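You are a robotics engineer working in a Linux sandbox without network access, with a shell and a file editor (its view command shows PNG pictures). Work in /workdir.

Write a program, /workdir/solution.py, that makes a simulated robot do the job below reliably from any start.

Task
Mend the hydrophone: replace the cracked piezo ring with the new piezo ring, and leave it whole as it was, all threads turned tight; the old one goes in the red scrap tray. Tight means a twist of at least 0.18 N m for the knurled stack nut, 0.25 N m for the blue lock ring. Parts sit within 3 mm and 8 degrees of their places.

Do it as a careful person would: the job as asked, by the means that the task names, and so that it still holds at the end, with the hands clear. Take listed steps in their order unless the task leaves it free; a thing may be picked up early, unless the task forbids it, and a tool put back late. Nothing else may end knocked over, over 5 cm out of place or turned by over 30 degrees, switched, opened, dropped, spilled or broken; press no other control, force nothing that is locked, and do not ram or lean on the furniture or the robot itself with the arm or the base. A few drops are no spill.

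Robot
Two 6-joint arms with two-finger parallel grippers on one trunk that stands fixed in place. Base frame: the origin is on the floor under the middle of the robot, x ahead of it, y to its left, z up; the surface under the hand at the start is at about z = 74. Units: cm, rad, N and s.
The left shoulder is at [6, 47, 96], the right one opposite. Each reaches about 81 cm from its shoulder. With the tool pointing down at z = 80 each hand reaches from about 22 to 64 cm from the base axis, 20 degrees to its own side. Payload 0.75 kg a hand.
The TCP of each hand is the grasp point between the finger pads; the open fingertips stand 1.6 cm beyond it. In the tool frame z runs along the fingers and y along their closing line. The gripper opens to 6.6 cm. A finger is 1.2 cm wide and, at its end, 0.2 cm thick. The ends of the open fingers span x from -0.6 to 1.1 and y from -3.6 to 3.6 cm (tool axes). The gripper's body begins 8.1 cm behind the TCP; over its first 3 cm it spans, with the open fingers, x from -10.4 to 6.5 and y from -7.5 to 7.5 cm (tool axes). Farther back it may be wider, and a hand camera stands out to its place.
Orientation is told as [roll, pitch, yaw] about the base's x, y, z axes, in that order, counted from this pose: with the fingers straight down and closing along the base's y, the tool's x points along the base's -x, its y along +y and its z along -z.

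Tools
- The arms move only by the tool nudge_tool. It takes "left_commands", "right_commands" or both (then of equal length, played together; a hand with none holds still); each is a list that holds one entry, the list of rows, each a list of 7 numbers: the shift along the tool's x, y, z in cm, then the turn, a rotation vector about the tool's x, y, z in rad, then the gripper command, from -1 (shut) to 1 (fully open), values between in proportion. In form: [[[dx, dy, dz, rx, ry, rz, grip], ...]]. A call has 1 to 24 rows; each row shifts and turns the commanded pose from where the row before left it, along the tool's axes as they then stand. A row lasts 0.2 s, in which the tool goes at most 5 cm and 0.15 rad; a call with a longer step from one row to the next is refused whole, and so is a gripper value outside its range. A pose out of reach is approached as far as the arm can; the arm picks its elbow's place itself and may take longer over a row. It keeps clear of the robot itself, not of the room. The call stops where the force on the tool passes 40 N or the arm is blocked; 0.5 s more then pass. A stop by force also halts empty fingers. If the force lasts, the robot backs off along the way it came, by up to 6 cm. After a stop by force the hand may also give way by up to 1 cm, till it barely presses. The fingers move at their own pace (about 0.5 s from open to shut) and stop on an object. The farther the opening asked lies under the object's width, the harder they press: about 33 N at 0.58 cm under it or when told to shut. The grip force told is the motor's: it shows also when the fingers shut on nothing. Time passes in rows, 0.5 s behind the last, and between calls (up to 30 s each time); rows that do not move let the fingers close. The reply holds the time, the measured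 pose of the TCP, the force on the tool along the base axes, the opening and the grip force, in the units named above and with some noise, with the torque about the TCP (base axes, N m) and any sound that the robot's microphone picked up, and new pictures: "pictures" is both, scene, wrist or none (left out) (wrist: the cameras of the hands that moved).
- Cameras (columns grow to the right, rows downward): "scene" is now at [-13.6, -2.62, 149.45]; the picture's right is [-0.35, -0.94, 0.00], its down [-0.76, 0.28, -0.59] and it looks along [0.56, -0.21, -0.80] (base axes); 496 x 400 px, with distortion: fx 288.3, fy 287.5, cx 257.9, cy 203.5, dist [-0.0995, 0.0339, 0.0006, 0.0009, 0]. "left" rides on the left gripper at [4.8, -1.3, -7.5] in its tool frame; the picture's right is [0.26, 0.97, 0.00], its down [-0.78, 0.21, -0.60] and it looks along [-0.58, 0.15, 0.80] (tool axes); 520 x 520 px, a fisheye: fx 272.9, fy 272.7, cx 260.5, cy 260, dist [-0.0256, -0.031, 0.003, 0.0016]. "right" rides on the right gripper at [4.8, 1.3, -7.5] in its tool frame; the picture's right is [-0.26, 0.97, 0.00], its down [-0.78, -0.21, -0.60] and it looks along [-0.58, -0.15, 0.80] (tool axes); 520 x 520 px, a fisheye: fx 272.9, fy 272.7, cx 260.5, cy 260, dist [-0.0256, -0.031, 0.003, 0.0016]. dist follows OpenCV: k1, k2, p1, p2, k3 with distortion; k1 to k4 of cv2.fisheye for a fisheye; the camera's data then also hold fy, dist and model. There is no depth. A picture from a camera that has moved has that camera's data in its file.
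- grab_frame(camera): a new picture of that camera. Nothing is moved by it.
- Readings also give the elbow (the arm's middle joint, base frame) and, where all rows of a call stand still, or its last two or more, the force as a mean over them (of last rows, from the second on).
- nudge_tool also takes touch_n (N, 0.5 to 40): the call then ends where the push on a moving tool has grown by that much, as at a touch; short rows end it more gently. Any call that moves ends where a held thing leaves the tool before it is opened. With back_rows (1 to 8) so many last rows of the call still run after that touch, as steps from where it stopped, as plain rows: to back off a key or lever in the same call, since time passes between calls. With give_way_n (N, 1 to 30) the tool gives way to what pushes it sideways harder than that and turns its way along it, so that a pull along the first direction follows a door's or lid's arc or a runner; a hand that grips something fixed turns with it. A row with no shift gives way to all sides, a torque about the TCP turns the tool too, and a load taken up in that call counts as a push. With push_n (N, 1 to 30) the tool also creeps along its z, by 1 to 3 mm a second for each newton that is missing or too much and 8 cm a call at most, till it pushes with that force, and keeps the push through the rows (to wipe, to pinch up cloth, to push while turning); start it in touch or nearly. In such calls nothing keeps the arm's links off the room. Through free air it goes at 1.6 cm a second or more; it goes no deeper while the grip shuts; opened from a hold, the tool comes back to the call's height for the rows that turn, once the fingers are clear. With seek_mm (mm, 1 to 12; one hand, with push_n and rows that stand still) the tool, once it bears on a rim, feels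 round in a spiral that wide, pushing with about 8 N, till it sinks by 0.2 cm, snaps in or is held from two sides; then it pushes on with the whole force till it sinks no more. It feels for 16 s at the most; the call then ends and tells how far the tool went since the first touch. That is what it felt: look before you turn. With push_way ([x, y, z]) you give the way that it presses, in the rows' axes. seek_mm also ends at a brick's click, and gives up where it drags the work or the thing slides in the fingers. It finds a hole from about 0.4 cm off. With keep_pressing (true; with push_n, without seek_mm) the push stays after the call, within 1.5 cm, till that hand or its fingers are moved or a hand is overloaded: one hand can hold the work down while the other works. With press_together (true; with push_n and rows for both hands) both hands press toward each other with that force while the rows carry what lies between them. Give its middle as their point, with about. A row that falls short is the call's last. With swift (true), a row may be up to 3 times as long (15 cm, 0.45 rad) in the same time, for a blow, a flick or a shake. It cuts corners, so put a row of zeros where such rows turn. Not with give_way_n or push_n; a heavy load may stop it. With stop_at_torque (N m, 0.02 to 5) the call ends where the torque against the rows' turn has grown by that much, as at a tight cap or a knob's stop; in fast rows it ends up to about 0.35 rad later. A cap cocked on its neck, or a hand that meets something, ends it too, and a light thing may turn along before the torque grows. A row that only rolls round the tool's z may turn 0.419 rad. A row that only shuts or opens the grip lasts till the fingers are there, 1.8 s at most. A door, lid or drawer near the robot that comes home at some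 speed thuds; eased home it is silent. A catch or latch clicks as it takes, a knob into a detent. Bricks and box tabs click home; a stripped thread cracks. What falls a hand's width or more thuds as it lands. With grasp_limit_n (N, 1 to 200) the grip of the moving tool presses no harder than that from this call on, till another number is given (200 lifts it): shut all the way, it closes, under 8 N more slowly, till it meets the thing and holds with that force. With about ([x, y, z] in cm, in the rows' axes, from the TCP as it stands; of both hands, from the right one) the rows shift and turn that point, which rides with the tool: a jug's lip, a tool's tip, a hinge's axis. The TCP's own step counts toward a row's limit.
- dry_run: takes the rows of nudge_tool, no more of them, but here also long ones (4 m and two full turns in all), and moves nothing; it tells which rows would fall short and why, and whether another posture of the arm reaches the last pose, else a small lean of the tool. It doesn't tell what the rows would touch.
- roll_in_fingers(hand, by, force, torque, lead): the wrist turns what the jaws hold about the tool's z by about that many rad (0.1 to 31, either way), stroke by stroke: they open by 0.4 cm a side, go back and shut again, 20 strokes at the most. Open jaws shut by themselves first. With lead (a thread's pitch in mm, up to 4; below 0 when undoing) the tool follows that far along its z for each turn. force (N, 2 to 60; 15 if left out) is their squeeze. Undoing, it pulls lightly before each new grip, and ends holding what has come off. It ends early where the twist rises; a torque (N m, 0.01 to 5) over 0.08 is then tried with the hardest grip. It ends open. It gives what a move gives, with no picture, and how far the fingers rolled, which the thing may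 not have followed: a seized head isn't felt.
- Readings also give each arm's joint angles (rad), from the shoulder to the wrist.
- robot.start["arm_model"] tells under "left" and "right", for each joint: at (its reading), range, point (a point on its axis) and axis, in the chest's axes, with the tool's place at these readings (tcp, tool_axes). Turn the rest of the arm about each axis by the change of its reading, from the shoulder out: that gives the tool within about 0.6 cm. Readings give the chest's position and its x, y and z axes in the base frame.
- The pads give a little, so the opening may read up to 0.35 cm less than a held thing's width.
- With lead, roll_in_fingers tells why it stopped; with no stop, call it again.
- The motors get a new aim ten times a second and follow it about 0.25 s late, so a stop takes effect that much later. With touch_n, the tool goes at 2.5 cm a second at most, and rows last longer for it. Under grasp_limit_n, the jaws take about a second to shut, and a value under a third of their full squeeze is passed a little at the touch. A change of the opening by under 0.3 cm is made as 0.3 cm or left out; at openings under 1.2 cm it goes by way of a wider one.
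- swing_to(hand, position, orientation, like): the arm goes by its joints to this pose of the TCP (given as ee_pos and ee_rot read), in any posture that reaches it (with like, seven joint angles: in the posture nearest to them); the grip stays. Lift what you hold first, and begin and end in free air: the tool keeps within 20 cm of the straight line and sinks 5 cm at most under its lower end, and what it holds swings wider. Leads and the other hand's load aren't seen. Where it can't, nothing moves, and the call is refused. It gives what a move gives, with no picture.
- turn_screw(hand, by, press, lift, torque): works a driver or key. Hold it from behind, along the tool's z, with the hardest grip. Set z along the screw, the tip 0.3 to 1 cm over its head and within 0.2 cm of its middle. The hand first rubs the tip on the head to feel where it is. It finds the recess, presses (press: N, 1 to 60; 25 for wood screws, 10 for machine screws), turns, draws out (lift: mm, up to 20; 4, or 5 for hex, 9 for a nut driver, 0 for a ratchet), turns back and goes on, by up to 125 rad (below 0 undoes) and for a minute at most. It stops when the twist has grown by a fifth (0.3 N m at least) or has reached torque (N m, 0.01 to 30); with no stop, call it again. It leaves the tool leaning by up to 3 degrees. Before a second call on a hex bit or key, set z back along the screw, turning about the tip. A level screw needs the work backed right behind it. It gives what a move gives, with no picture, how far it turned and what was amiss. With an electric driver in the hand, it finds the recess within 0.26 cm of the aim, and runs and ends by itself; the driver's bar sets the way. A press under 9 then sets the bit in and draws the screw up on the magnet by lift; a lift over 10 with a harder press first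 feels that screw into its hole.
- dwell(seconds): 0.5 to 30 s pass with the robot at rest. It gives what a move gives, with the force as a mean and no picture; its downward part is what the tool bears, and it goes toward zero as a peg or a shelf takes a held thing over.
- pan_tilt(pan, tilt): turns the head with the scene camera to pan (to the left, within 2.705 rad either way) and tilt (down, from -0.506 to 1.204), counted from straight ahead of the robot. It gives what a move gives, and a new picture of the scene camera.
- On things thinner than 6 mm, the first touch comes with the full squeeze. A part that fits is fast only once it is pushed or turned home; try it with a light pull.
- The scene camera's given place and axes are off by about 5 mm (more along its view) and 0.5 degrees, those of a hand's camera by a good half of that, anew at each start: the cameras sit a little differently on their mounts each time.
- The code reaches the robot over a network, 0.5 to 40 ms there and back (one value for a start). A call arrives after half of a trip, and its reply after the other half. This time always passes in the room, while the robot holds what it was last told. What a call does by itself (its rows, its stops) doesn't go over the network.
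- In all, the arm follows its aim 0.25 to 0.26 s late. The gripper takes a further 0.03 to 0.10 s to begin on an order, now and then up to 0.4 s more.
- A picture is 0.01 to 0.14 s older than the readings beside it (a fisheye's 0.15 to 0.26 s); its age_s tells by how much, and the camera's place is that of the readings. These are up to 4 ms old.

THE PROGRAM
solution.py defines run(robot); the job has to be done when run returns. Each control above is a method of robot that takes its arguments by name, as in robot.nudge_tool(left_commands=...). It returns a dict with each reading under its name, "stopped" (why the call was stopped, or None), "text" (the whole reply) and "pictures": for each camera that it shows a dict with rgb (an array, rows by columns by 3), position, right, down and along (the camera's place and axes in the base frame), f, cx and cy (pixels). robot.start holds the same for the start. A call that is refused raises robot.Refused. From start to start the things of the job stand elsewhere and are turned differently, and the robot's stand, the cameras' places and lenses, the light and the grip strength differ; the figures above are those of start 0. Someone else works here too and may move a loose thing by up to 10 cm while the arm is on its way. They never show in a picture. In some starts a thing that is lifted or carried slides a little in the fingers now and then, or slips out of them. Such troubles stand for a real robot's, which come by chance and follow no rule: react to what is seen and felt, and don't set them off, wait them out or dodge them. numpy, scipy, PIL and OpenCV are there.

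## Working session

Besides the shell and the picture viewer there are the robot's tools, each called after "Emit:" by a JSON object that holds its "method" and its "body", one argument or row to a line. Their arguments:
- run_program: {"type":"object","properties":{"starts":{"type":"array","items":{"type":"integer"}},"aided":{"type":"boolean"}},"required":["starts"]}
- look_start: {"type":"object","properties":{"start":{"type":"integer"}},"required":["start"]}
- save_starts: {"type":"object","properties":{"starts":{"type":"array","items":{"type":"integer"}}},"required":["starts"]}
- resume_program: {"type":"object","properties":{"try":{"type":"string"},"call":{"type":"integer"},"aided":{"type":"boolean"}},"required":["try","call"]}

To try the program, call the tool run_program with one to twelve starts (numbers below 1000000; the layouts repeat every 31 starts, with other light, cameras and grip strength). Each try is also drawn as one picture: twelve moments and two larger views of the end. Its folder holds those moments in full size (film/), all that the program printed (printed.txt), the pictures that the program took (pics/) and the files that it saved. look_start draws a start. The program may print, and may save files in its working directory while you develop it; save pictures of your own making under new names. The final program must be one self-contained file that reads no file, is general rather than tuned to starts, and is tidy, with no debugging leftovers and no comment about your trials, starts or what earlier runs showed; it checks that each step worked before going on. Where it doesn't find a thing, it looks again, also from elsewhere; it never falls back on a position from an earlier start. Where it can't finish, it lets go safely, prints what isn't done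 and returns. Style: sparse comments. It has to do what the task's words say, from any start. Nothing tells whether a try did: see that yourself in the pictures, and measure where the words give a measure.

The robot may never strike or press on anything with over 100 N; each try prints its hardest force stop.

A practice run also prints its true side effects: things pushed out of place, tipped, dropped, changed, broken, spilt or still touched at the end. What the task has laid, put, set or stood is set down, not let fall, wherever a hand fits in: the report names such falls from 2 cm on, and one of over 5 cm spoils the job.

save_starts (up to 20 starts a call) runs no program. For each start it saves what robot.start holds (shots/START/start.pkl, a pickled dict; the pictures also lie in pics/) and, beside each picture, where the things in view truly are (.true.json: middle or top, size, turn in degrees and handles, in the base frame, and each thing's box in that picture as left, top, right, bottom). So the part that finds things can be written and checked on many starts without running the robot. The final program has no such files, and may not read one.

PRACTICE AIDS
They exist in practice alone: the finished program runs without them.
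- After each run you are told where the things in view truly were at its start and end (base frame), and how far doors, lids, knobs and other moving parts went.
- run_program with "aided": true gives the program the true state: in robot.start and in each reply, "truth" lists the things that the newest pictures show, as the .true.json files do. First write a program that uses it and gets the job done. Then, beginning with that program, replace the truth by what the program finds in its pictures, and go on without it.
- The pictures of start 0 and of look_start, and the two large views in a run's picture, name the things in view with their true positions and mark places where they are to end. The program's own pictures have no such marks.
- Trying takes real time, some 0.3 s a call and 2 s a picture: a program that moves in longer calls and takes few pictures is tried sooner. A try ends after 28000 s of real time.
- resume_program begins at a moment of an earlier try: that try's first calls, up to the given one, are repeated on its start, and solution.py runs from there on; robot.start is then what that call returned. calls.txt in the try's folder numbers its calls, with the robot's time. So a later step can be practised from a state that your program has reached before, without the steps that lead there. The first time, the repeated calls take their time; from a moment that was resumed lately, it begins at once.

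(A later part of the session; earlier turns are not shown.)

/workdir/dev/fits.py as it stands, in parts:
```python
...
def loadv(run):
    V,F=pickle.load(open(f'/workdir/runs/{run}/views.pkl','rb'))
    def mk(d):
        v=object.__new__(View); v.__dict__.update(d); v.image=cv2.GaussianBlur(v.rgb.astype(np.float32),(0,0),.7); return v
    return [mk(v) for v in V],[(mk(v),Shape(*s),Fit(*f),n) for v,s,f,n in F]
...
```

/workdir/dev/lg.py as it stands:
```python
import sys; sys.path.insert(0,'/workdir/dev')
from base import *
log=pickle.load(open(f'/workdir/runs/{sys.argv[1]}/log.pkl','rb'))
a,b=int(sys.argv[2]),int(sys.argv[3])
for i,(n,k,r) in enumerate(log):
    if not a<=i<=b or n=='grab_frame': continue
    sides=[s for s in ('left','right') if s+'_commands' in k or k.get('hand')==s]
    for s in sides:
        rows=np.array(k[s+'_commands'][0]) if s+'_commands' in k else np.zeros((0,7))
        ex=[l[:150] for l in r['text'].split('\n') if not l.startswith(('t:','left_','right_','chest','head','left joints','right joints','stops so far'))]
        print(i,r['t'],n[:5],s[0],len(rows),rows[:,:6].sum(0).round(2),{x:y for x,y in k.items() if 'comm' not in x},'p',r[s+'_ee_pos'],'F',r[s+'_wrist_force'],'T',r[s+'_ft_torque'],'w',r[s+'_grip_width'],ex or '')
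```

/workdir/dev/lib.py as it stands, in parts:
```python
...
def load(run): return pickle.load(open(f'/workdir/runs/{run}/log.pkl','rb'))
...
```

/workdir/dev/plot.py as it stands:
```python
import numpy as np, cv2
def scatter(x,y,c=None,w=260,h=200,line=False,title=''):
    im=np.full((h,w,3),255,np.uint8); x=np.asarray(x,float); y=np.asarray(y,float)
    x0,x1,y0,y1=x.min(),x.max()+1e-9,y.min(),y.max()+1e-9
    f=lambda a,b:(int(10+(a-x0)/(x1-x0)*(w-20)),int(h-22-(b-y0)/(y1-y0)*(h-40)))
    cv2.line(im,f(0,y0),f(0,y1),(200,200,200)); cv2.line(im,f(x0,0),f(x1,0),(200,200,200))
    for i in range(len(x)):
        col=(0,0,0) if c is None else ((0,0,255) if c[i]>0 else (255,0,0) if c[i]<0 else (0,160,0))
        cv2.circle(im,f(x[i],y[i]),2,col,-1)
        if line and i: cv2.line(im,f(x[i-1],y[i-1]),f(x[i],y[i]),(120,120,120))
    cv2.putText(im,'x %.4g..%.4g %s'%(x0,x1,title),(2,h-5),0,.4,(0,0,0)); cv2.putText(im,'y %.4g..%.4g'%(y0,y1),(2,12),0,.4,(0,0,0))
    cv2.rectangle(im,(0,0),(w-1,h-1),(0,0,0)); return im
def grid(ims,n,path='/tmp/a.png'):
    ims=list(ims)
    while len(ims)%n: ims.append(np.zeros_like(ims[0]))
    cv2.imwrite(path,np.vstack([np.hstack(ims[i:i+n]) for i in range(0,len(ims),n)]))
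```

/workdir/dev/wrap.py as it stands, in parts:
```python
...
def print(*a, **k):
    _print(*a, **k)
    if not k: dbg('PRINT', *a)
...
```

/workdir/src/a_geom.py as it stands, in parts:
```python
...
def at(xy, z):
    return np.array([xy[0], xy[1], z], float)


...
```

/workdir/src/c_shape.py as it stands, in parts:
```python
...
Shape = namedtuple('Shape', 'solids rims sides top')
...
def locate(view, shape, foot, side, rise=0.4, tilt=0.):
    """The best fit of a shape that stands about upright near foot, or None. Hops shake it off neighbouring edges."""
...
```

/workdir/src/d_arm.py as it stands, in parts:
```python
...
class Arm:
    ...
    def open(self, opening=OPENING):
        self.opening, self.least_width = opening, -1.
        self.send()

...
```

View /workdir/runs/036_start1/film.png

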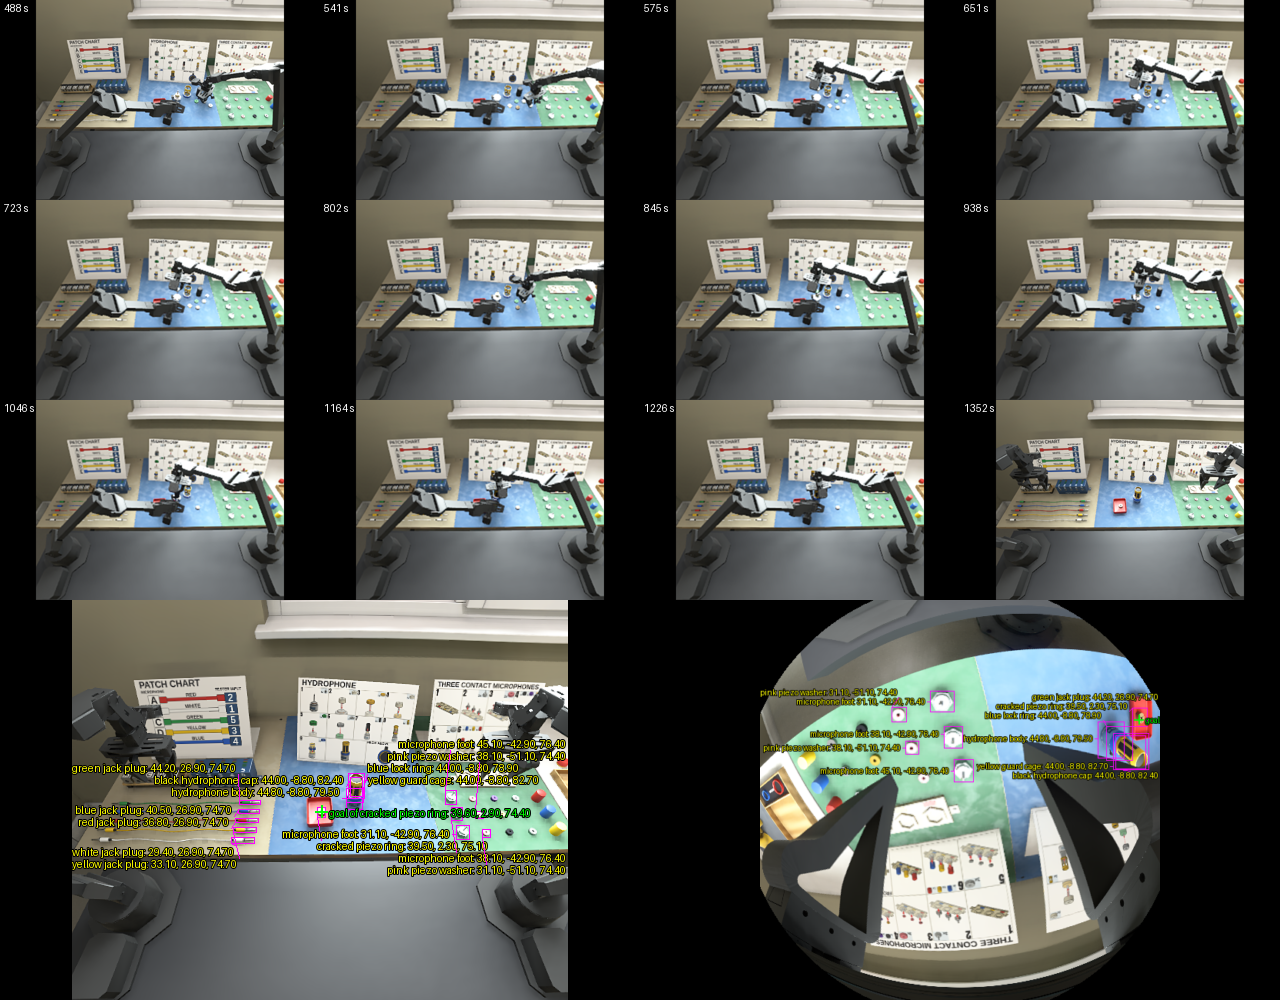

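```bash
cd /workdir; cat runs/036_start1/dbg.txt | awk '/on0 done/{f=1} /on4 done/{f=0} f' | sed -e 's/; piezo r \[43.2[^;]*//; s/; cracked \[38.2[^;]*t0//; s/the commanded pose is now the measured one//g; s/it sank and bears again, or is held from two sides/SANK/g; s/body \[43.[67], -8.4, 79.5\] y69/B/g' | cut -c1-260
```

```text
== on0 done #338 t=741 real 567 calls 558 body [43.8, -8.3, 79.5] y69 t0
     fit #340 h0.8 [ 39.91 -17.25  73.86] tilt [-0.  -0.7] s 0.82
     settle #345 True [ 0.04 -0.13  0.03] bias [ 0.02 -0.1  -0.12]
     settle #346 True [ 0.17 -0.    0.09] bias [-0.04 -0.1  -0.16]
   grip #347 r [ 40.08 -17.21  74.39] yaw -59 F [-0.1, -0.7, -0.5] T [-0.06, -0.01, 0.1] w 2.7
     fit #349 h0.8 [41.64 -7.46 86.68] tilt [2.4 2.4] s 0.67
     fit #349 h4.8 [44.6  -8.61 74.  ] tilt [ 0.2 -0.1] s 0.82
   lined up brass electrode [44.62 -8.62 84.9 ] hang [ 0.03 -0.03  0.39] tilt [ 2.4 -2.4  0. ] body [43.8, -8.3, 79.5] y69 t0; electrode [41.6, -7.5, 87.1] y147 t0
     settle #352 False [-0.09 -0.1   0.07] bias [0.06 0.04 0.03]
   !! #353 stopped in row 2 (right hand): SANK;  None
     FEEL #353 dt 7.4 real 10 from [44.48 -8.75 85.85] moved [ 0.18  0.14 -1.51] F [-1.0, -1.2, 0.0] 2.6 body [43.8, -8.3, 79.5] y69 t0; electrode [44.6, -8.6, 84.6] y157 t16 ['the right tool went since the first touch: [-0.16, -0.15, -1.01]', 'stopped in row 
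     level 3.05
     settle #355 True [-0.03  0.03 -0.1 ] bias [ 0.05 -0.02  0.09]
   !! #356 stopped in row 2 (right hand): SANK;  None
     FEEL #356 dt 6.0 real 11 from [44.54 -8.63 85.68] moved [ 0.08  0.01 -1.39] F [-0.6, -0.4, 1.3] 2.6 body [43.8, -8.3, 79.5] y69 t0; electrode [44.5, -8.6, 84.5] y158 t16 ['the right tool went since the first touch: [-0.32, -0.33, -0.87]', 'stopped in row 
     level 3.01
     settle #358 True [ 0.03 -0.06 -0.17] bias [ 0.01 -0.04 -0.1 ]
     shift #359 to [44.56 -8.65 84.28] off [0.08 0.01 0.08] F [0.2, -0.1, 3.8] electrode [44.5, -8.6, 84.6] y157 t17  y69 t0
     shift #360 to [44.56 -8.65 82.86] off [0.1  0.07 0.54] F [-0.5, 0.4, 8.3] electrode [44.6, -8.6, 83.7] y157 t12  y69 t0
     shift #361 to [44.56 -8.65 81.9 ] off [0.1  0.07 0.56] F [0.0, 0.3, 7.9] electrode [44.6, -8.6, 82.7] y157 t12  y69 t0
     shift #362 to [44.56 -8.65 80.96] off [0.07 0.02 0.33] F [-0.8, -0.9, 6.2] electrode [44.5, -8.6, 81.6] y157 t12  y69 t0
     fit #365 h0.8 [44.58 -8.53 80.93] tilt [0.1 0.3] s 0.57
== on1 done #365 t=796 real 653 calls 643 body [43.8, -8.3, 79.5] y69 t0
     fit #367 h1.4 [ 43.34 -27.36  73.92] tilt [-1.1 -0.5] s 0.83
     settle #368 True [-0.06  0.1   0.1 ] bias [ 0.04 -0.08 -0.14]
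     settle #371 True [-0.03  0.12 -0.15] bias [ 0.06 -0.24 -0.02]
   grip #372 r [ 43.2  -27.32  74.32] yaw 48 F [-2.1, 0.5, 0.2] T [0.0, -0.05, 0.04] w 2.73
     fit #374 h1.4 [41.51 -7.48 86.56] tilt [ 0.5 -0.9] s 0.61
     fit #374 h4.8 [44.61 -8.62 73.99] tilt [ 0.2 -0. ] s 0.83
   lined up upper piezo ring [44.62 -8.62 84.9 ] hang [-0.04 -0.03  0.31] tilt [-0.9 -0.5 -0. ] body [43.8, -8.3, 79.5] y69 t0; piezo r [41.5, -7.5, 87.3] y73 t0; ring [49.6, -16.3, 74.7] y104 t0
     settle #377 False [ 0.11  0.05 -0.02] bias [-0.05  0.02 -0.11]
   !! #378 stopped in row 2 (right hand): SANK;  None
     FEEL #378 dt 9.2 real 17 from [44.75 -8.62 85.69] moved [-0.15 -0.1  -3.66] F [-4.9, -5.0, -1.1] 2.7 body [43.8, -8.3, 79.5] y69 t0; piezo r [44.5, -8.7, 82.4] y73 t0 ['the right tool went since the first touch: [-0.38, -0.32, -3.27]', 'stopped in row 2 (
     level 0.02
   after #379 r [44.59 -8.71 82.05] yaw 158 F [-4.2, -3.8, -1.1] T [0.09, -0.01, 0.01] w 2.7
   relaxed #380 r [44.67 -8.64 82.04] yaw 158 F [5.9, 6.3, 1.4] T [-0.11, 0.08, -0.02] w 2.7
     fit #383 h1.4 [44.52 -8.58 81.59] tilt [ 0.1 -0.9] s 0.57
== on2 done #383 t=832 real 726 calls 713 body [43.8, -8.3, 79.5] y69 t0
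     fit #385 h1.0 [ 43.68 -22.25  73.84] tilt [ 0.9 -0.2] s 0.72
     settle #386 True [-0.16  0.05  0.08] bias [ 0.01  0.   -0.13]
     settle #387 True [-0.06  0.11  0.15] bias [ 0.03 -0.04 -0.19]
   grip #388 r [ 43.73 -22.03  74.59] yaw 3 F [-3.6, -2.4, 1.4] T [-0.01, 0.1, 0.03] w 2.7
     fit #390 h1.0 [41.69 -7.46 86.66] tilt [ 0.2 -1.4] s 0.71
     fit #390 h4.8 [44.58 -8.65 73.96] tilt [0.3 0. ] s 0.86
   lined up green insulator [44.61 -8.65 84.9 ] hang [ 0.12 -0.06  0.58] tilt [-1.4 -0.2 -0. ] body [43.8, -8.3, 79.5] y69 t0; insulator [41.6, -7.5, 87.2] y72 t1
     settle #393 False [ 0.11  0.04 -0.17] bias [-0.09 -0.03 -0.1 ]
   !! #394 stopped in row 2 (right hand): SANK;  None
     FEEL #394 dt 6.5 real 19 from [44.58 -8.61 85.81] moved [-0.21 -0.02 -2.19] F [-2.4, -2.6, -1.2] 2.7 body [43.8, -8.3, 79.5] y69 t0; insulator [44.5, -8.7, 83.6] y72 t0 ['the right tool went since the first touch: [-0.36, -0.17, -1.89]', 'stopped in row 2
     level -0.06
   after #395 r [44.37 -8.63 83.64] yaw 158 F [-4.2, -3.7, -0.2] T [0.08, -0.05, 0.02] w 2.7
   relaxed #396 r [44.47 -8.56 83.59] yaw 158 F [6.6, 6.3, 1.8] T [-0.13, 0.08, -0.04] w 2.7
     fit #399 h1.0 [44.63 -8.56 83.07] tilt [ 0.8 -0.6] s 0.67
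== on3 done #399 t=863 real 802 calls 789 body [43.8, -8.3, 79.5] y69 t0
     fit #401 h0.9 [ 48.61 -30.6   73.96] tilt [-0.1  0.1] s 0.83
     settle #402 True [-0.28  0.13 -0.12] bias [ 0.11 -0.07 -0.06]
     settle #403 True [0.03 0.18 0.04] bias [ 0.1  -0.14 -0.07]
   grip #404 r [ 48.64 -30.43  74.39] yaw 61 F [-2.1, -1.1, 0.0] T [0.0, 0.06, 0.0] w 2.48
     fit #406 h0.9 [41.81 -8.89 86.29] tilt [-3.1 -0.1] s 0.64
     fit #406 h4.8 [44.59 -8.58 73.88] tilt [ 0.  -0.1] s 0.84
   lined up stack nut [44.6  -8.59 84.9 ] hang [0.25 0.   0.64] tilt [-0.1  3.1  0. ] body [43.8, -8.3, 79.5] y69 t0; nut [41.7, -8.9, 86.6] y106 t0
     settle #409 True [ 0.15  0.02 -0.11] bias [-0.08 -0.05 -0.17]
     shift #410 to [44.45 -9.06 84.75] off [0.31 0.06 0.9 ] F [0.4, -1.7, 12.9] nut [44.8, -9.0, 85.4] y107 t7  y69 t0
     settle #413 True [-0.06  0.04  0.14] bias [ 0.04  0.01 -0.04]
     shift #414 to [44.38 -8.62 84.75] off [0.07 0.01 0.68] F [2.0, 3.1, 13.4] nut [44.5, -8.6, 85.1] y109 t0  y69 t0
     turn #416 u 7.10 yaw -1.72 cmd 0.02 False [44.55 -8.68 85.32] Tz 0.06 Fz 0.4 2.4 body [43.8, -8.3, 79.5] y69 t0; nut [44.5, -8.6, 85.1] y-172 t0
     settle #418 True [ 0.09 -0.06  0.11] bias [ 0.04  0.01 -0.04]
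   grip #419 r [44.67 -8.61 85.08] yaw -172 F [6.2, 5.5, 0.4] T [-0.16, -0.03, -0.06] w 2.4
     turn #420 u 5.00 yaw -1.72 cmd 0.01 False [44.6  -8.47 84.99] Tz 0.09 Fz -0.1 2.4 body [43.8, -8.3, 79.5] y69 t0; nut [44.6, -8.6, 85.0] y-98 t0
     settle #421 True [ 0.11 -0.21  0.03] bias [ 0.04  0.01 -0.04]
   grip #422 r [44.63 -8.69 84.94] yaw -172 F [5.1, 6.3, -0.3] T [-0.18, 0.0, -0.07] w 2.4
     turn #423 u 4.20 yaw -1.72 cmd 0.01 False [44.61 -8.49 84.85] Tz 0.09 Fz 0.2 2.4 body [43.8, -8.3, 79.5] y69 t0; nut [44.6, -8.6, 84.9] y-25 t0
     settle #424 True [ 0.06 -0.14  0.19] bias [ 0.04  0.01 -0.04]
   grip #425 r [44.63 -8.69 85.02] yaw -172 F [-1.9, -1.5, -0.1] T [0.14, -0.2, -0.11] w 2.4
     turn #426 u 3.41 yaw -1.72 cmd 0.02 False [44.62 -8.52 84.92] Tz 0.08 Fz 0.1 2.4 body [43.8, -8.4, 79.5] y69 t0; nut [44.6, -8.6, 84.8] y47 t1
     settle #427 True [ 0.11 -0.07  0.17] bias [ 0.04  0.01 -0.04]
   grip #428 r [44.68 -8.63 84.9 ] yaw -172 F [5.2, 6.9, -0.2] T [-0.15, -0.01, -0.08] w 2.4
     turn #429 u 2.61 yaw -1.71 cmd 0.01 False [44.6  -8.5  84.82] Tz 0.12 Fz -0.1 2.4 body [43.8, -8.4, 79.5] y69 t0; nut [44.5, -8.7, 84.7] y120 t0
     settle #432 True [-0.   -0.05  0.16] bias [ 0.03  0.03 -0.29]
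   grip #433 r [44.71 -8.6  84.81] yaw -172 F [-0.5, -0.5, -0.3] T [0.02, 0.06, 0.06] w 2.4
     turn #434 u 1.82 yaw -1.72 cmd 0.01 False [44.68 -8.47 84.73] Tz 0.11 Fz -0.2 2.4 body [43.9, -8.3, 79.5] y69 t1; nut [44.6, -8.6, 84.7] y-168 t1
     settle #435 True [ 0.01 -0.04  0.08] bias [ 0.03  0.03 -0.29]
   grip #436 r [44.61 -8.65 84.66] yaw -172 F [5.9, 6.9, 0.2] T [-0.19, 0.03, -0.04] w 2.4
     turn #439 u 1.02 yaw -1.71 cmd 0.01 False [44.57 -8.58 84.58] Tz 0.11 Fz 0.5 2.4 body [43.8, -8.3, 79.5] y69 t0; nut [44.5, -8.6, 84.6] y-96 t0
     settle #440 True [0.09 0.   0.13] bias [ 0.03  0.03 -0.29]
   grip #441 r [44.67 -8.62 84.62] yaw -172 F [3.4, 3.1, -0.2] T [0.09, -0.08, -0.03] w 2.4
   !! #443 stopped in row 12 (right hand): the torque grew by the amount asked;  None
     turn #443 u 0.23 yaw 0.41 cmd 0.01 True [44.52 -8.62 84.58] Tz -0.13 Fz 0.4 2.4 body [43.9, -8.3, 79.5] y69 t0; nut [44.6, -8.6, 84.5] y98 t0
 angles: [0.78, 0.801, 0.0, 0.993, 0.003, 1.36, 0.351]
right_elbow: [24.29, -28.9, 112.6]
right joints allow a turn about the tool's z of: [2.618, -3.316]
chest position: [0.0, 0.01, 96.0]
chest axes: [[1.0, 0.0, -0.0001], [0.0, 1.0, 0.0], [0.0001, 0.0, 1.0]]
head pan, tilt: [0.0, 0.929]
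stopped in row 12 (right hand): the torque grew by the amount asked; 
     turn #444 u -0.23 yaw 0.42 cmd 0.01 None [44.53 -8.62 84.57] Tz -0.15 Fz 2.5 2.4 body [43.9, -8.3, 79.5] y69 t0; nut [44.6, -8.6, 84.5] y98 t0
     turn #445 u -0.23 yaw 0.40 cmd -0.01 False [44.51 -8.62 84.57] Tz 0.32 Fz 0.2 2.4 body [43.9, -8.3, 79.5] y68 t0; nut [44.6, -8.6, 84.5] y97 t0
     turn #446 u -0.23 yaw 0.36 cmd -0.01 False [44.54 -8.59 84.57] Tz 0.4 Fz 2.6 2.4 body [43.9, -8.3, 79.5] y68 t0; nut [44.6, -8.5, 84.5] y95 t0
   !! #448 stopped in row 4 (right hand): the torque grew by the amount asked;  None
     turn #448 u -0.23 yaw 0.34 cmd 0.01 True [44.53 -8.6  84.58] Tz -0.21 Fz -0.4 2.4 body [43.9, -8.3, 79.5] y69 t0; nut [44.6, -8.6, 84.5] y93 t0
     fit #451 h0.9 [44.58 -8.54 83.99] tilt [-0.9 -0.2] s 0.72
```

```bash
cd /workdir; cat runs/036_start1/dbg.txt | awk '/on4 done/{f=1} f' | sed -e 's/; piezo r \[43.2[^;]*//; s/; cracked \[38.2[^;]*t0//; s/the commanded pose is now the measured one//g; s/it sank and bears again, or is held from two sides/SANK/g; s/body \[43.[67], -8.4, 79.5\] y69/B/g' | grep -v "^   grip.*w 5\|settle" | cut -c1-230
```

```text
== on4 done #451 t=1014 real 1383 calls 1367 body [43.9, -8.3, 79.5] y69 t0
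     fit #453 h7.0 [ 49.67 -24.71  74.24] tilt [-0.4 -0.3] s 0.66
     fit #459 h7.0 [41.   -7.54 86.94] tilt [-0.3 -0. ] s 0.54
     fit #459 h0.9 [44.63 -8.53 83.72] tilt [-0.1 -0.6] s 0.77
   lined up black cap [44.63 -8.59 85.  ] hang [-0.05 -0.06  4.91] tilt [-0.   0.3 -0. ] body [43.9, -8.3, 79.5] y69 t0; cap [40.8, -7.5, 90.3] y69 t0
     FEEL #462 dt 12.6 real 39 from [44.7  -8.77 90.42] moved [ 0.01  0.31 -6.69] F [-4.2, -5.1, 8.2] 3.58 body [43.9, -8.3, 79.5] y69 t0; cap [44.6, -8.5, 82.4] y69 t1 ['the right tool went since the first touch: [-0.26, 0.13, -5
     level 0.02
   after #463 r [44.71 -8.45 83.73] yaw 159 F [-3.8, -6.4, 9.1] T [-0.01, -0.01, 0.05] w 3.58
   relaxed #464 r [44.71 -8.45 83.73] yaw 159 F [-0.5, -2.6, 8.3] T [-0.07, -0.07, -0.07] w 3.58
     fit #467 h7.0 [44.75 -8.59 79.16] tilt [ 0.1 -0.3] s 0.66
== on5 done #467 t=1051 real 1496 calls 1478 body [43.9, -8.3, 79.5] y69 t0
     fit #469 h7.8 [ 49.73 -16.3   74.09] tilt [0.1 0.3] s 0.54
   grip #476 r [ 49.57 -16.27  80.28] yaw 85 F [3.5, 3.0, 0.1] T [0.01, 0.1, -0.07] w 4.22
   !! #477 stopped in row 5 (right hand): the held thing left the tool;  None
PRINT Trying again: the right hand lost its load at [ 50.  -15.9  93. ].
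   strays [ 65.75 -19.5   74.  ] [ 50.5  -15.75  74.  ] [69.25 -5.5  74.  ] [66.75 -6.5  74.  ]
     fit #481 h7.8 [ 66.45 -20.27  74.33] tilt [0. 0.] s 0.58
     fit #481 h7.8 [ 49.44 -16.02  74.11] tilt [0.  0.5] s 0.85
     fit #481 h7.8 [69.25 -5.5  74.  ] tilt [0. 0.] s 0.00
     fit #481 h7.8 [66.75 -6.5  74.  ] tilt [0. 0.] s 0.00
     fit #481 h7.8 [ 63.5 -25.   74. ] tilt [0. 0.] s 0.00
     fit #483 h7.8 [ 49.48 -16.05  74.08] tilt [0.2 0.4] s 0.60
   grip #487 r [ 49.64 -15.98  80.51] yaw 86 F [1.4, 0.7, 0.3] T [0.0, -0.15, -0.06] w 4.2
     fit #489 h7.8 [40.43 -6.61 88.92] tilt [-1.4  0. ] s 0.50
     fit #489 h7.0 [44.6  -8.56 79.2 ] tilt [ 0. -0.] s 0.73
   lined up yellow cage [44.63 -8.55 85.8 ] hang [ 0.07 -0.11  6.51] tilt [ 0.   1.4 -0. ] body [43.9, -8.3, 79.5] y69 t0; cage [40.2, -6.6, 92.7] y71 t1
     FEEL #492 dt 12.5 real 50 from [44.64 -8.64 93.22] moved [ 0.07  0.19 -7.59] F [0.2, -0.1, 0.7] 4.2 body [43.9, -8.3, 79.5] y69 t0; cage [44.6, -8.5, 83.1] y71 t1 []
     level 0.33
     FEEL #496 dt 12.5 real 45 from [44.67 -8.59 93.63] moved [ 0.12  0.1  -7.08] F [-3.0, -3.2, 2.2] 4.2 body [43.9, -8.3, 79.5] y69 t0; cage [44.7, -8.5, 84.0] y71 t1 []
     level 1.25
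     shift #499 to [44.62 -8.62 91.91] off [-0.06  0.07  0.17] F [8.8, 8.4, 0.8] cage [44.5, -8.6, 89.5] y71 t1  y69 t0
     shift #500 to [44.62 -8.62 91.08] off [-0.02  0.06  0.25] F [3.4, 4.9, 0.8] cage [44.5, -8.6, 88.8] y71 t1  y69 t0
     shift #501 to [44.62 -8.62 89.83] off [0.05 0.13 0.56] F [1.7, 3.4, 1.4] cage [44.7, -8.5, 87.8] y71 t0; nut [44.6, -8.6, 84.5] y93 t0  y69 t0
     shift #502 to [44.62 -8.62 88.89] off [-0.08 -0.01 -0.19] F [-3.9, -4.0, -0.4] insulator [44.5, -8.5, 83.6] y73 t0; cage [44.5, -8.7, 86.1] y71 t1; nut [44.6, -8.6, 84.5] y93 t0  y69 t0
     shift #503 to [44.62 -8.62 87.2 ] off [0.05 0.08 0.18] F [1.0, 0.8, 2.3] electrode [44.5, -8.6, 81.3] y158 t0; piezo r [44.5, -8.6, 82.4] y73 t0; insulator [44.5, -8.5, 83.6] y73 t0; cage [44.6, -8.6, 84.8] y71 t1; nut [44.6,
     shift #504 to [44.62 -8.62 85.88] off [0.1  0.14 0.09] F [2.2, 0.7, 1.2] piezo r [44.5, -8.6, 82.4] y73 t0; electrode [44.5, -8.6, 81.3] y158 t0; insulator [44.5, -8.5, 83.6] y73 t0; cage [44.7, -8.5, 83.4] y71 t1; nut [44.6,
     shift #505 to [44.62 -8.62 84.81] off [0.05 0.13 0.51] F [3.4, 4.9, 4.5] body [43.9, -8.3, 79.5] y69 t0; piezo r [44.5, -8.6, 82.4] y73 t0; electrode [44.6, -8.6, 81.3] y158 t0; insulator [44.6, -8.5, 83.6] y73 t0; cage [44.6
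     turn #511 u 3.00 yaw 2.21 cmd 0.01 False [44.6  -8.53 79.02] Tz 0.13 Fz 4.0 5.53 body [43.9, -8.3, 79.5] y69 t0; ring [44.6, -8.6, 79.4] y116 t0
     turn #514 u 2.83 yaw 2.21 cmd 0.01 False [44.69 -8.45 79.13] Tz 0.14 Fz 7.6 5.58 body [43.9, -8.2, 79.5] y69 t0; ring [44.6, -8.5, 79.4] y53 t0
     turn #517 u 2.65 yaw 2.21 cmd 0.01 False [44.72 -8.34 79.06] Tz 0.06 Fz 7.6 5.6 body [44.0, -8.1, 79.5] y69 t0; ring [44.7, -8.4, 79.4] y-10 t0
     turn #520 u 2.48 yaw 2.21 cmd 0.01 False [44.64 -8.26 79.02] Tz 0.05 Fz 4.9 5.6 body [44.0, -8.2, 79.5] y69 t0; ring [44.7, -8.4, 79.3] y-72 t0
     turn #523 u 2.30 yaw 2.21 cmd 0.01 False [44.53 -8.45 78.94] Tz 0.12 Fz 0.0 5.55 body [43.9, -8.3, 79.5] y69 t0; ring [44.6, -8.6, 79.3] y-135 t0
     turn #526 u 2.13 yaw 2.21 cmd 0.01 False [44.62 -8.68 78.91] Tz 0.13 Fz 2.5 5.55 body [43.8, -8.3, 79.5] y69 t0; ring [44.5, -8.6, 79.3] y163 t0
     turn #529 u 1.95 yaw 2.20 cmd 0.02 False [44.66 -8.77 78.93] Tz 0.12 Fz 4.1 5.6 body [43.8, -8.3, 79.5] y69 t0; ring [44.5, -8.6, 79.3] y100 t1
     turn #532 u 1.78 yaw 2.20 cmd 0.02 False [44.69 -8.75 78.86] Tz 0.12 Fz 1.7 5.6 body [43.8, -8.3, 79.5] y69 t0; ring [44.5, -8.6, 79.2] y37 t0
     turn #535 u 1.60 yaw 2.20 cmd 0.02 False [44.7  -8.75 78.85] Tz 0.09 Fz 3.7 5.58 body [43.8, -8.3, 79.5] y69 t0; ring [44.5, -8.6, 79.2] y-25 t0
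     turn #538 u 1.43 yaw 2.21 cmd 0.01 False [44.73 -8.73 78.81] Tz 0.11 Fz 4.1 5.53 body [43.8, -8.3, 79.5] y69 t0; ring [44.5, -8.6, 79.1] y-87 t0
     turn #541 u 1.25 yaw 2.21 cmd 0.01 False [44.67 -8.59 78.82] Tz 0.1 Fz 2.9 5.58 body [43.9, -8.3, 79.5] y69 t0; ring [44.6, -8.6, 79.1] y-150 t0
     turn #547 u 1.08 yaw 2.21 cmd 0.01 False [44.64 -8.61 78.77] Tz 0.08 Fz -0.3 5.6 body [43.9, -8.3, 79.5] y69 t0; ring [44.6, -8.6, 79.1] y147 t0
     turn #550 u 0.90 yaw 2.21 cmd 0.01 False [44.72 -8.61 78.78] Tz 0.08 Fz 6.7 5.6 body [43.9, -8.3, 79.5] y69 t0; ring [44.6, -8.6, 79.0] y84 t0
     turn #553 u 0.73 yaw 2.21 cmd 0.01 False [44.64 -8.59 78.82] Tz 0.11 Fz 1.8 5.58 body [43.9, -8.3, 79.5] y69 t0; ring [44.6, -8.6, 79.0] y21 t0
     turn #556 u 0.55 yaw 2.22 cmd 0.00 False [44.65 -8.51 78.69] Tz 0.14 Fz -0.6 5.53 body [43.9, -8.3, 79.5] y69 t0; ring [44.6, -8.5, 79.0] y-41 t0
     turn #559 u 0.38 yaw 2.22 cmd 0.01 False [44.68 -8.5  78.59] Tz 0.11 Fz 0.5 5.58 body [43.9, -8.3, 79.5] y69 t0; ring [44.6, -8.6, 78.9] y-104 t0
     turn #562 u 0.21 yaw 2.21 cmd 0.01 False [44.62 -8.5  78.59] Tz 0.12 Fz 2.2 5.6 body [43.9, -8.3, 79.5] y69 t0; ring [44.6, -8.6, 78.9] y-166 t0
   !! #565 stopped in row 5 (right hand): the torque grew by the amount asked;  None
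     turn #565 u 0.03 yaw 2.98 cmd 0.02 True [44.67 -8.59 78.57] Tz -0.23 Fz -0.2 5.6 body [43.9, -8.3, 79.5] y69 t0; ring [44.6, -8.6, 78.9] y176 t0
es: [0.789, 0.855, 0.0, 1.101, -0.007, 1.192, -2.206]
right_elbow: [24.69, -28.21, 111.19]
right joints allow a turn about the tool's z of: [5.236, -0.698]
chest position: [0.0, 0.01, 96.0]
chest axes: [[1.0, 0.0, -0.0001], [0.0, 1.0, 0.0], [0.0001, 0.0, 1.0]]
head pan, tilt: [0.0, 0.929]
stopped in row 5 (right hand): the torque grew by the amount asked; 
     turn #566 u -0.02 yaw 2.99 cmd 0.01 None [44.65 -8.6  78.57] Tz -0.28 Fz 0.7 5.6 body [43.9, -8.3, 79.5] y69 t0; ring [44.6, -8.6, 78.9] y176 t0
     turn #567 u -0.02 yaw 2.98 cmd -0.03 False [44.64 -8.62 78.57] Tz 0.35 Fz 0.0 5.6 body [43.9, -8.3, 79.5] y69 t0; ring [44.6, -8.6, 78.9] y176 t0
     turn #568 u -0.02 yaw 2.94 cmd -0.02 False [44.47 -8.77 78.56] Tz 0.37 Fz -5.2 5.6 body [43.8, -8.5, 79.5] y68 t0; ring [44.4, -8.7, 78.9] y173 t0
     turn #569 u -0.02 yaw 2.90 cmd -0.03 False [44.45 -8.78 78.56] Tz 0.46 Fz 0.2 5.6 body [43.7, -8.5, 79.5] y68 t0; ring [44.4, -8.8, 78.9] y172 t0
   !! #571 stopped in row 12 (right hand): the torque grew by the amount asked;  None
     turn #571 u -0.02 yaw 2.64 cmd 0.02 True [44.16 -9.08 78.64] Tz 0.12 Fz -1.3 5.53 body [43.5, -8.8, 79.5] y63 t1; ring [44.2, -9.1, 78.9] y162 t1
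     fit #574 h7.8 [44.46 -9.18 79.02] tilt [-1.4  1. ] s 0.70
== on6 done #574 t=1280 real 2294 calls 2270 body [43.4, -8.8, 79.5] y67 t0
== unhold done #578 t=1289 real 2312 calls 2288 body [43.4, -8.8, 79.5] y67 t0
   tray Tray(middle=array([39.29,  2.06, 74.  ]), angle=np.float32(0.05875584)) tray [39.5, 2.8, 75.2] y-177 t0
     fit #584 h1.4 [ 38.36 -22.17  73.72] tilt [0.8 0.2] s 0.70
   grip #589 r [ 38.32 -22.07  74.58] yaw 37 F [1.0, -0.1, 0.3] T [-0.1, 0.0, 0.0] w 2.73
   tray Tray(middle=array([39.26,  2.16, 74.  ]), angle=np.float32(0.058755822)) tray [39.6, 2.9, 75.2] y-177 t0
     fit #596 h1.4 [39.23  1.5  73.44] tilt [-0.9  0.7] s 0.84
== scrap done #596 t=1326 real 2361 calls 2336 body [43.4, -8.8, 79.5] y67 t0
     fit #599 h12.6 [44.27 -9.08 74.13] tilt [-0.3  0.2] s 0.69
== back done #607 t=1350 real 2410 calls 2384 body [44.8, -8.8, 79.5] y-90 t0
== home done #608 t=1352 real 2413 calls 2387 body [44.8, -8.8, 79.5] y-90 t0
real 2410 s
```

```bash
cd /workdir; cat dev/fits.py; python - <<'E'
import sys; sys.path.insert(0,'dev')
from lib import *
V,F=pickle.load(open('runs/036_start1/views.pkl','rb'))
print([(i,f[3],f[1][3]) for i,f in enumerate(F)][-16:])
E
python dev/lg.py 036_start1 240 243 | cut -c1-300; python dev/lg.py 036_start1 226 230 | cut -c1-400
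```

```text
from lib import *
def loadv(run):
    V,F=pickle.load(open(f'/workdir/runs/{run}/views.pkl','rb'))
    def mk(d):
        v=object.__new__(View); v.__dict__.update(d); v.image=cv2.GaussianBlur(v.rgb.astype(np.float32),(0,0),.7); return v
    return [mk(v) for v in V],[(mk(v),Shape(*s),Fit(*f),n) for v,s,f,n in F]
if __name__=='__main__':
    V,F=loadv(sys.argv[1]); sel=eval(sys.argv[2]) if len(sys.argv)>2 else range(len(F)); size=int(sys.argv[4]) if len(sys.argv)>4 else 260
    F=[F[i]+(i,) for i in sel if i<len(F)]
    grid([cv2.rotate(draw(v,s,f,size,'%d #%d'%(i,n)),cv2.ROTATE_180) if 0 else draw(v,s,f,size,'%d #%d'%(i,n)) for v,s,f,n,i in F],int(sys.argv[3]) if len(sys.argv)>3 else 6)
[(26, 459, 7.0), (27, 459, 0.9), (28, 467, 7.0), (29, 469, 7.8), (30, 481, 7.8), (31, 481, 7.8), (32, 481, 7.8), (33, 481, 7.8), (34, 481, 7.8), (35, 483, 7.8), (36, 489, 7.8), (37, 489, 7.0), (38, 574, 7.8), (39, 584, 1.4), (40, 596, 1.4), (41, 599, 12.6)]
240 1063.9 nudge r 4 [ 0.06  0.   -0.24 -0.   -0.    0.  ] {} p [49.72, -15.91, 81.63] F [9.2, 6.4, -2.4] T [-0.05, -0.01, 0.11] w 5.88 
241 1065.3 nudge r 1 [ 0.  0. -0.  0.  0.  0.] {'grasp_limit_n': 200} p [49.6, -15.93, 81.68] F [3.5, 3.0, 0.1] T [0.01, 0.1, -0.07] w 4.22 
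242 1067.4 nudge r 11 [-11.55   5.35 -14.7    0.01   0.01  -1.28] {'swift': True} p [50.08, -15.56, 94.35] F [5.7, 5.4, 1.5] T [0.02, 0.07, 0.03] w 0.0 ['stopped in row 5 (right hand): the held thing left the tool; the commanded pose is now the measured one']
243 1068.1 nudge r 1 [ 0.    0.01 -0.32  0.   -0.   -0.  ] {} p [49.91, -15.67, 94.35] F [-2.9, -1.8, -1.6] T [0.09, -0.02, 0.03] w 0.0 
226 1033.8 nudge r 4 [-0.19 -0.15  0.01  0.   -0.   -0.  ] {} p [44.35, -8.68, 91.82] F [-5.6, -5.8, -1.3] T [0.06, -0.02, -0.01] w 3.58 
227 1046.4 nudge r 2 [0. 0. 0. 0. 0. 0.] {'push_n': 25, 'seek_mm': 4, 'push_way': [-2.710505431213761e-20, -0.0009999998333333415, 0.9999995000000416]} p [44.32, -8.36, 85.12] F [-4.2, -5.1, 8.2] T [-0.01, -0.03, 0.02] w 3.58 ['the right tool went since the first touch: [-0.26, 0.13, -5.23]']
228 1047.1 nudge r 1 [ 0. -0. -0.  0.  0.  0.] {} p [44.32, -8.36, 85.12] F [-3.8, -6.4, 9.1] T [-0.01, -0.01, 0.05] w 3.58 
229 1047.8 nudge r 1 [ 0.07  0.01 -0.18  0.01  0.    0.  ] {} p [44.32, -8.36, 85.12] F [-0.5, -2.6, 8.3] T [-0.07, -0.07, -0.07] w 3.58 
230 1049.6 nudge r 1 [-0.  0.  0.  0.  0.  0.] {} p [44.28, -8.44, 85.16] F [-4.0, -4.2, -0.2] T [0.06, -0.03, -0.03] w 5.28 
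```

```bash
cd /workdir; python dev/fits.py 036_start1 "[25,26,27,28,29,30,31,35,36,37,38,40]" 4 330
```

```text
(no output)
```

View /tmp/a.png

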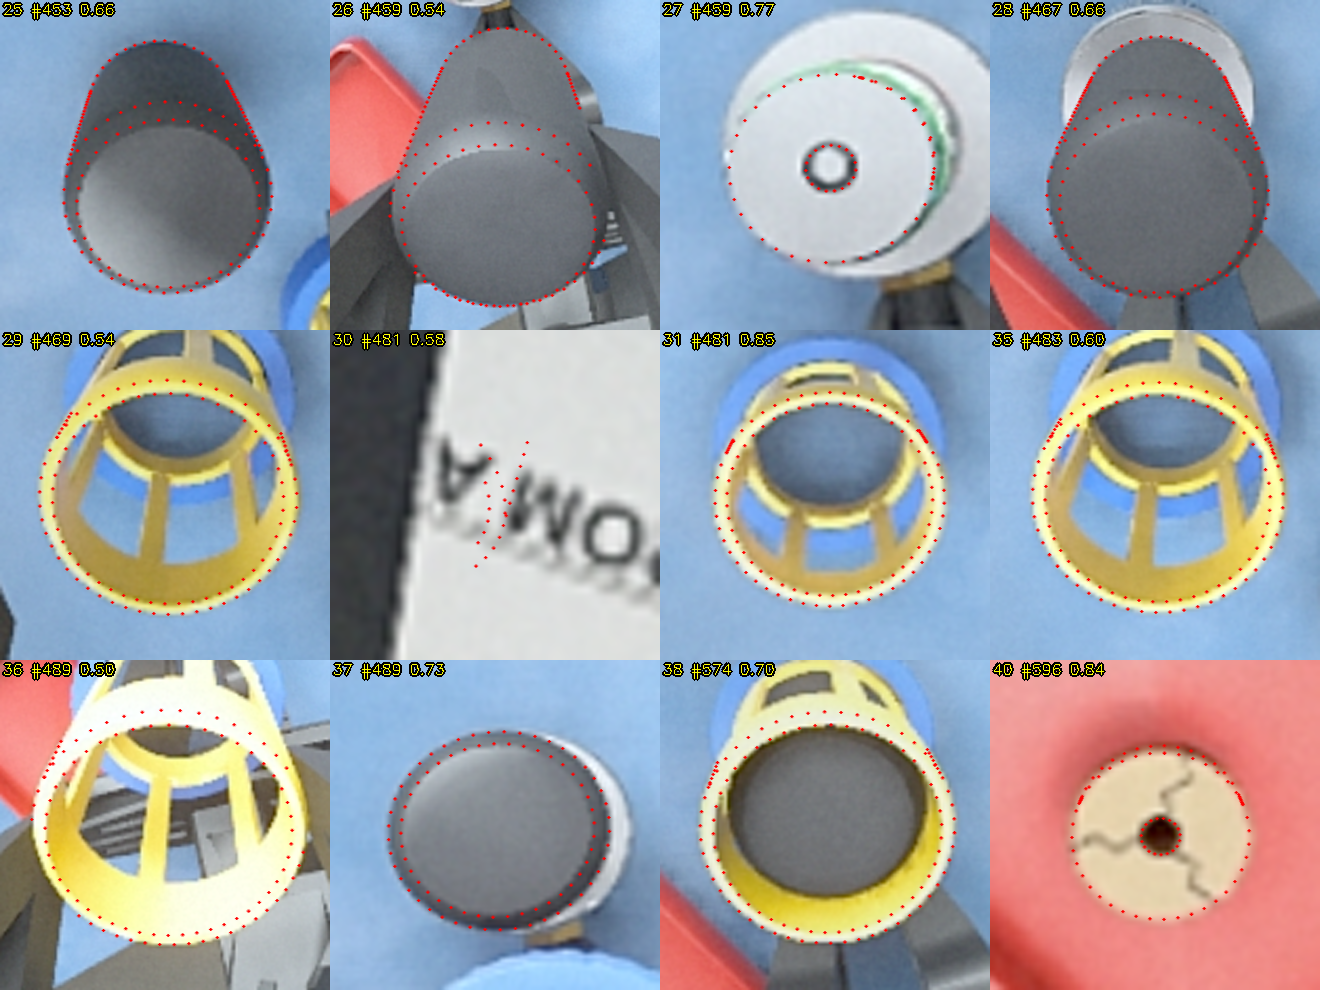

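```bash
cd /workdir; cat > dev/w6.py <<'E'
from fits import *
V,F=loadv('036_start1'); S=[(F[25],74.),(F[28],78.88),(F[37],78.88)]
try:
    V2,F2=loadv('032_start1'); S+=[(f,78.8) for f in F2 if f[1].top==7. and f[2].score>.4]
except Exception as e: print(e)
print(len(S),[f[2].foot for f,z in S])
res=[]
for r1,z1 in ((1.76,6.7),(1.8,6.6),(1.8,6.7),(1.78,6.75),(1.8,6.5)):
  for r2,z2 in ((1.52,6.95),(1.45,7.),(1.5,7.),(1.55,7.),(1.4,7.),(1.6,7)):
    sh=Shape([(1.8,0,0,z1)],[(1.8,0),(r1,z1),(r2,z2)],[(1.8,0,6.6)],7.)
    fits=[locate(v,sh,at(f.foot,z),.5,.4) for (v,s,f,n),z in S]
    print((r1,z1,r2,z2),np.round([f.score for f in fits],2),np.round([f.foot[2]-z for f,(_,z) in zip(fits,S)],2))
E
cd dev; python w6.py
```

```text
4 [array([ 49.673, -24.709,  74.24 ]), array([44.745, -8.594, 79.156]), array([44.604, -8.562, 79.203]), array([44.47 , -8.677, 79.017])]
(1.76, 6.7, 1.52, 6.95) [0.67 0.65 0.72 0.71] [0.24 0.28 0.26 0.22]
(1.76, 6.7, 1.45, 7.0) [0.73 0.64 0.89 0.68] [0.3  0.32 0.53 0.3 ]
(1.76, 6.7, 1.5, 7.0) [0.68 0.66 0.83 0.72] [0.21 0.28 0.37 0.23]
(1.76, 6.7, 1.55, 7.0) [0.58 0.58 0.56 0.6 ] [0.27 0.3  0.37 0.19]
(1.76, 6.7, 1.4, 7.0) [0.63 0.58 0.62 0.59] [0.32 0.3  0.55 0.26]
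(1.76, 6.7, 1.6, 7) [0.64 0.62 0.5  0.62] [0.31 0.3  0.49 0.29]
(1.8, 6.6, 1.52, 6.95) [0.65 0.63 0.89 0.7 ] [0.26 0.26 0.06 0.19]
(1.8, 6.6, 1.45, 7.0) [0.72 0.63 0.76 0.67] [0.31 0.33 0.3  0.27]
(1.8, 6.6, 1.5, 7.0) [0.67 0.63 0.93 0.71] [0.14 0.26 0.13 0.2 ]
(1.8, 6.6, 1.55, 7.0) [0.6  0.59 0.68 0.63] [0.16 0.16 0.02 0.11]
(1.8, 6.6, 1.4, 7.0) [0.62 0.55 0.54 0.58] [0.33 0.29 0.18 0.28]
(1.8, 6.6, 1.6, 7) [0.63 0.59 0.51 0.61] [0.31 0.31 0.14 0.29]
(1.8, 6.7, 1.52, 6.95) [0.62 0.59 0.9  0.67] [0.17 0.2  0.   0.14]
(1.8, 6.7, 1.45, 7.0) [0.62 0.57 0.7  0.6 ] [0.2  0.35 0.21 0.16]
(1.8, 6.7, 1.5, 7.0) [0.63 0.6  0.93 0.68] [0.07 0.21 0.07 0.15]
(1.8, 6.7, 1.55, 7.0) [0.63 0.59 0.73 0.66] [ 0.15  0.16 -0.15  0.09]
(1.8, 6.7, 1.4, 7.0) [0.63 0.55 0.54 0.58] [0.2  0.17 0.07 0.13]
(1.8, 6.7, 1.6, 7) [0.57 0.56 0.52 0.59] [ 0.07  0.07 -0.02  0.02]
(1.78, 6.75, 1.52, 6.95) [0.63 0.59 0.84 0.67] [0.2  0.2  0.1  0.15]
(1.78, 6.75, 1.45, 7.0) [0.62 0.59 0.78 0.61] [0.19 0.35 0.33 0.17]
(1.78, 6.75, 1.5, 7.0) [0.64 0.61 0.9  0.68] [0.08 0.21 0.16 0.16]
(1.78, 6.75, 1.55, 7.0) [0.63 0.6  0.66 0.66] [0.15 0.17 0.07 0.12]
(1.78, 6.75, 1.4, 7.0) [0.63 0.56 0.57 0.59] [0.2  0.18 0.28 0.15]
(1.78, 6.75, 1.6, 7) [0.57 0.56 0.52 0.58] [0.1  0.12 0.2  0.09]
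(1.8, 6.5, 1.52, 6.95) [0.6  0.63 0.85 0.68] [0.3  0.28 0.12 0.22]
(1.8, 6.5, 1.45, 7.0) [0.77 0.68 0.82 0.73] [0.38 0.39 0.39 0.33]
(1.8, 6.5, 1.5, 7.0) [0.66 0.64 0.92 0.69] [0.34 0.27 0.18 0.22]
(1.8, 6.5, 1.55, 7.0) [0.62 0.62 0.62 0.63] [0.39 0.4  0.09 0.1 ]
(1.8, 6.5, 1.4, 7.0) [0.64 0.57 0.54 0.62] [0.52 0.42 0.35 0.39]
(1.8, 6.5, 1.6, 7) [0.64 0.6  0.51 0.66] [0.36 0.35 0.24 0.34]
```

```bash
cd /workdir/dev; sed -i 's/^for r1,z1 in .*/for r1,z1 in ((1.82,6.55),(1.84,6.5),(1.84,6.6),(1.86,6.5)):/; s/^  for r2,z2 in .*/  for r2,z2 in ((1.47,7),(1.5,7.),(1.53,7.)):/; s/sh=Shape.*/sh=Shape([(r1,0,0,z1)],[(r1,0),(r1,z1),(r2,z2)],[(r1,0,z1)],7.)/' w6.py; python w6.py
```

```text
4 [array([ 49.673, -24.709,  74.24 ]), array([44.745, -8.594, 79.156]), array([44.604, -8.562, 79.203]), array([44.47 , -8.677, 79.017])]
(1.82, 6.55, 1.47, 7) [0.77 0.68 0.81 0.72] [0.2  0.24 0.11 0.17]
(1.82, 6.55, 1.5, 7.0) [0.73 0.66 0.94 0.73] [0.12 0.19 0.04 0.11]
(1.82, 6.55, 1.53, 7.0) [0.62 0.63 0.88 0.7 ] [ 0.08  0.14 -0.08  0.06]
(1.84, 6.5, 1.47, 7) [0.75 0.68 0.72 0.71] [ 0.14  0.18 -0.02  0.09]
(1.84, 6.5, 1.5, 7.0) [0.76 0.68 0.91 0.75] [ 0.06  0.13 -0.06  0.04]
(1.84, 6.5, 1.53, 7.0) [0.68 0.65 0.94 0.71] [ 0.04  0.05 -0.21 -0.03]
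(1.84, 6.6, 1.47, 7) [0.69 0.6  0.67 0.63] [ 0.04  0.1  -0.11  0.01]
(1.84, 6.6, 1.5, 7.0) [0.75 0.65 0.86 0.7 ] [-0.01  0.08 -0.13 -0.01]
(1.84, 6.6, 1.53, 7.0) [0.7  0.65 0.94 0.73] [-0.13  0.05 -0.27 -0.06]
(1.86, 6.5, 1.47, 7) [0.68 0.62 0.63 0.66] [ 0.04  0.09 -0.23 -0.03]
(1.86, 6.5, 1.5, 7.0) [0.77 0.68 0.82 0.73] [-0.03  0.05 -0.26 -0.06]
(1.86, 6.5, 1.53, 7.0) [0.74 0.67 0.95 0.74] [-0.13 -0.01 -0.33 -0.14]
```

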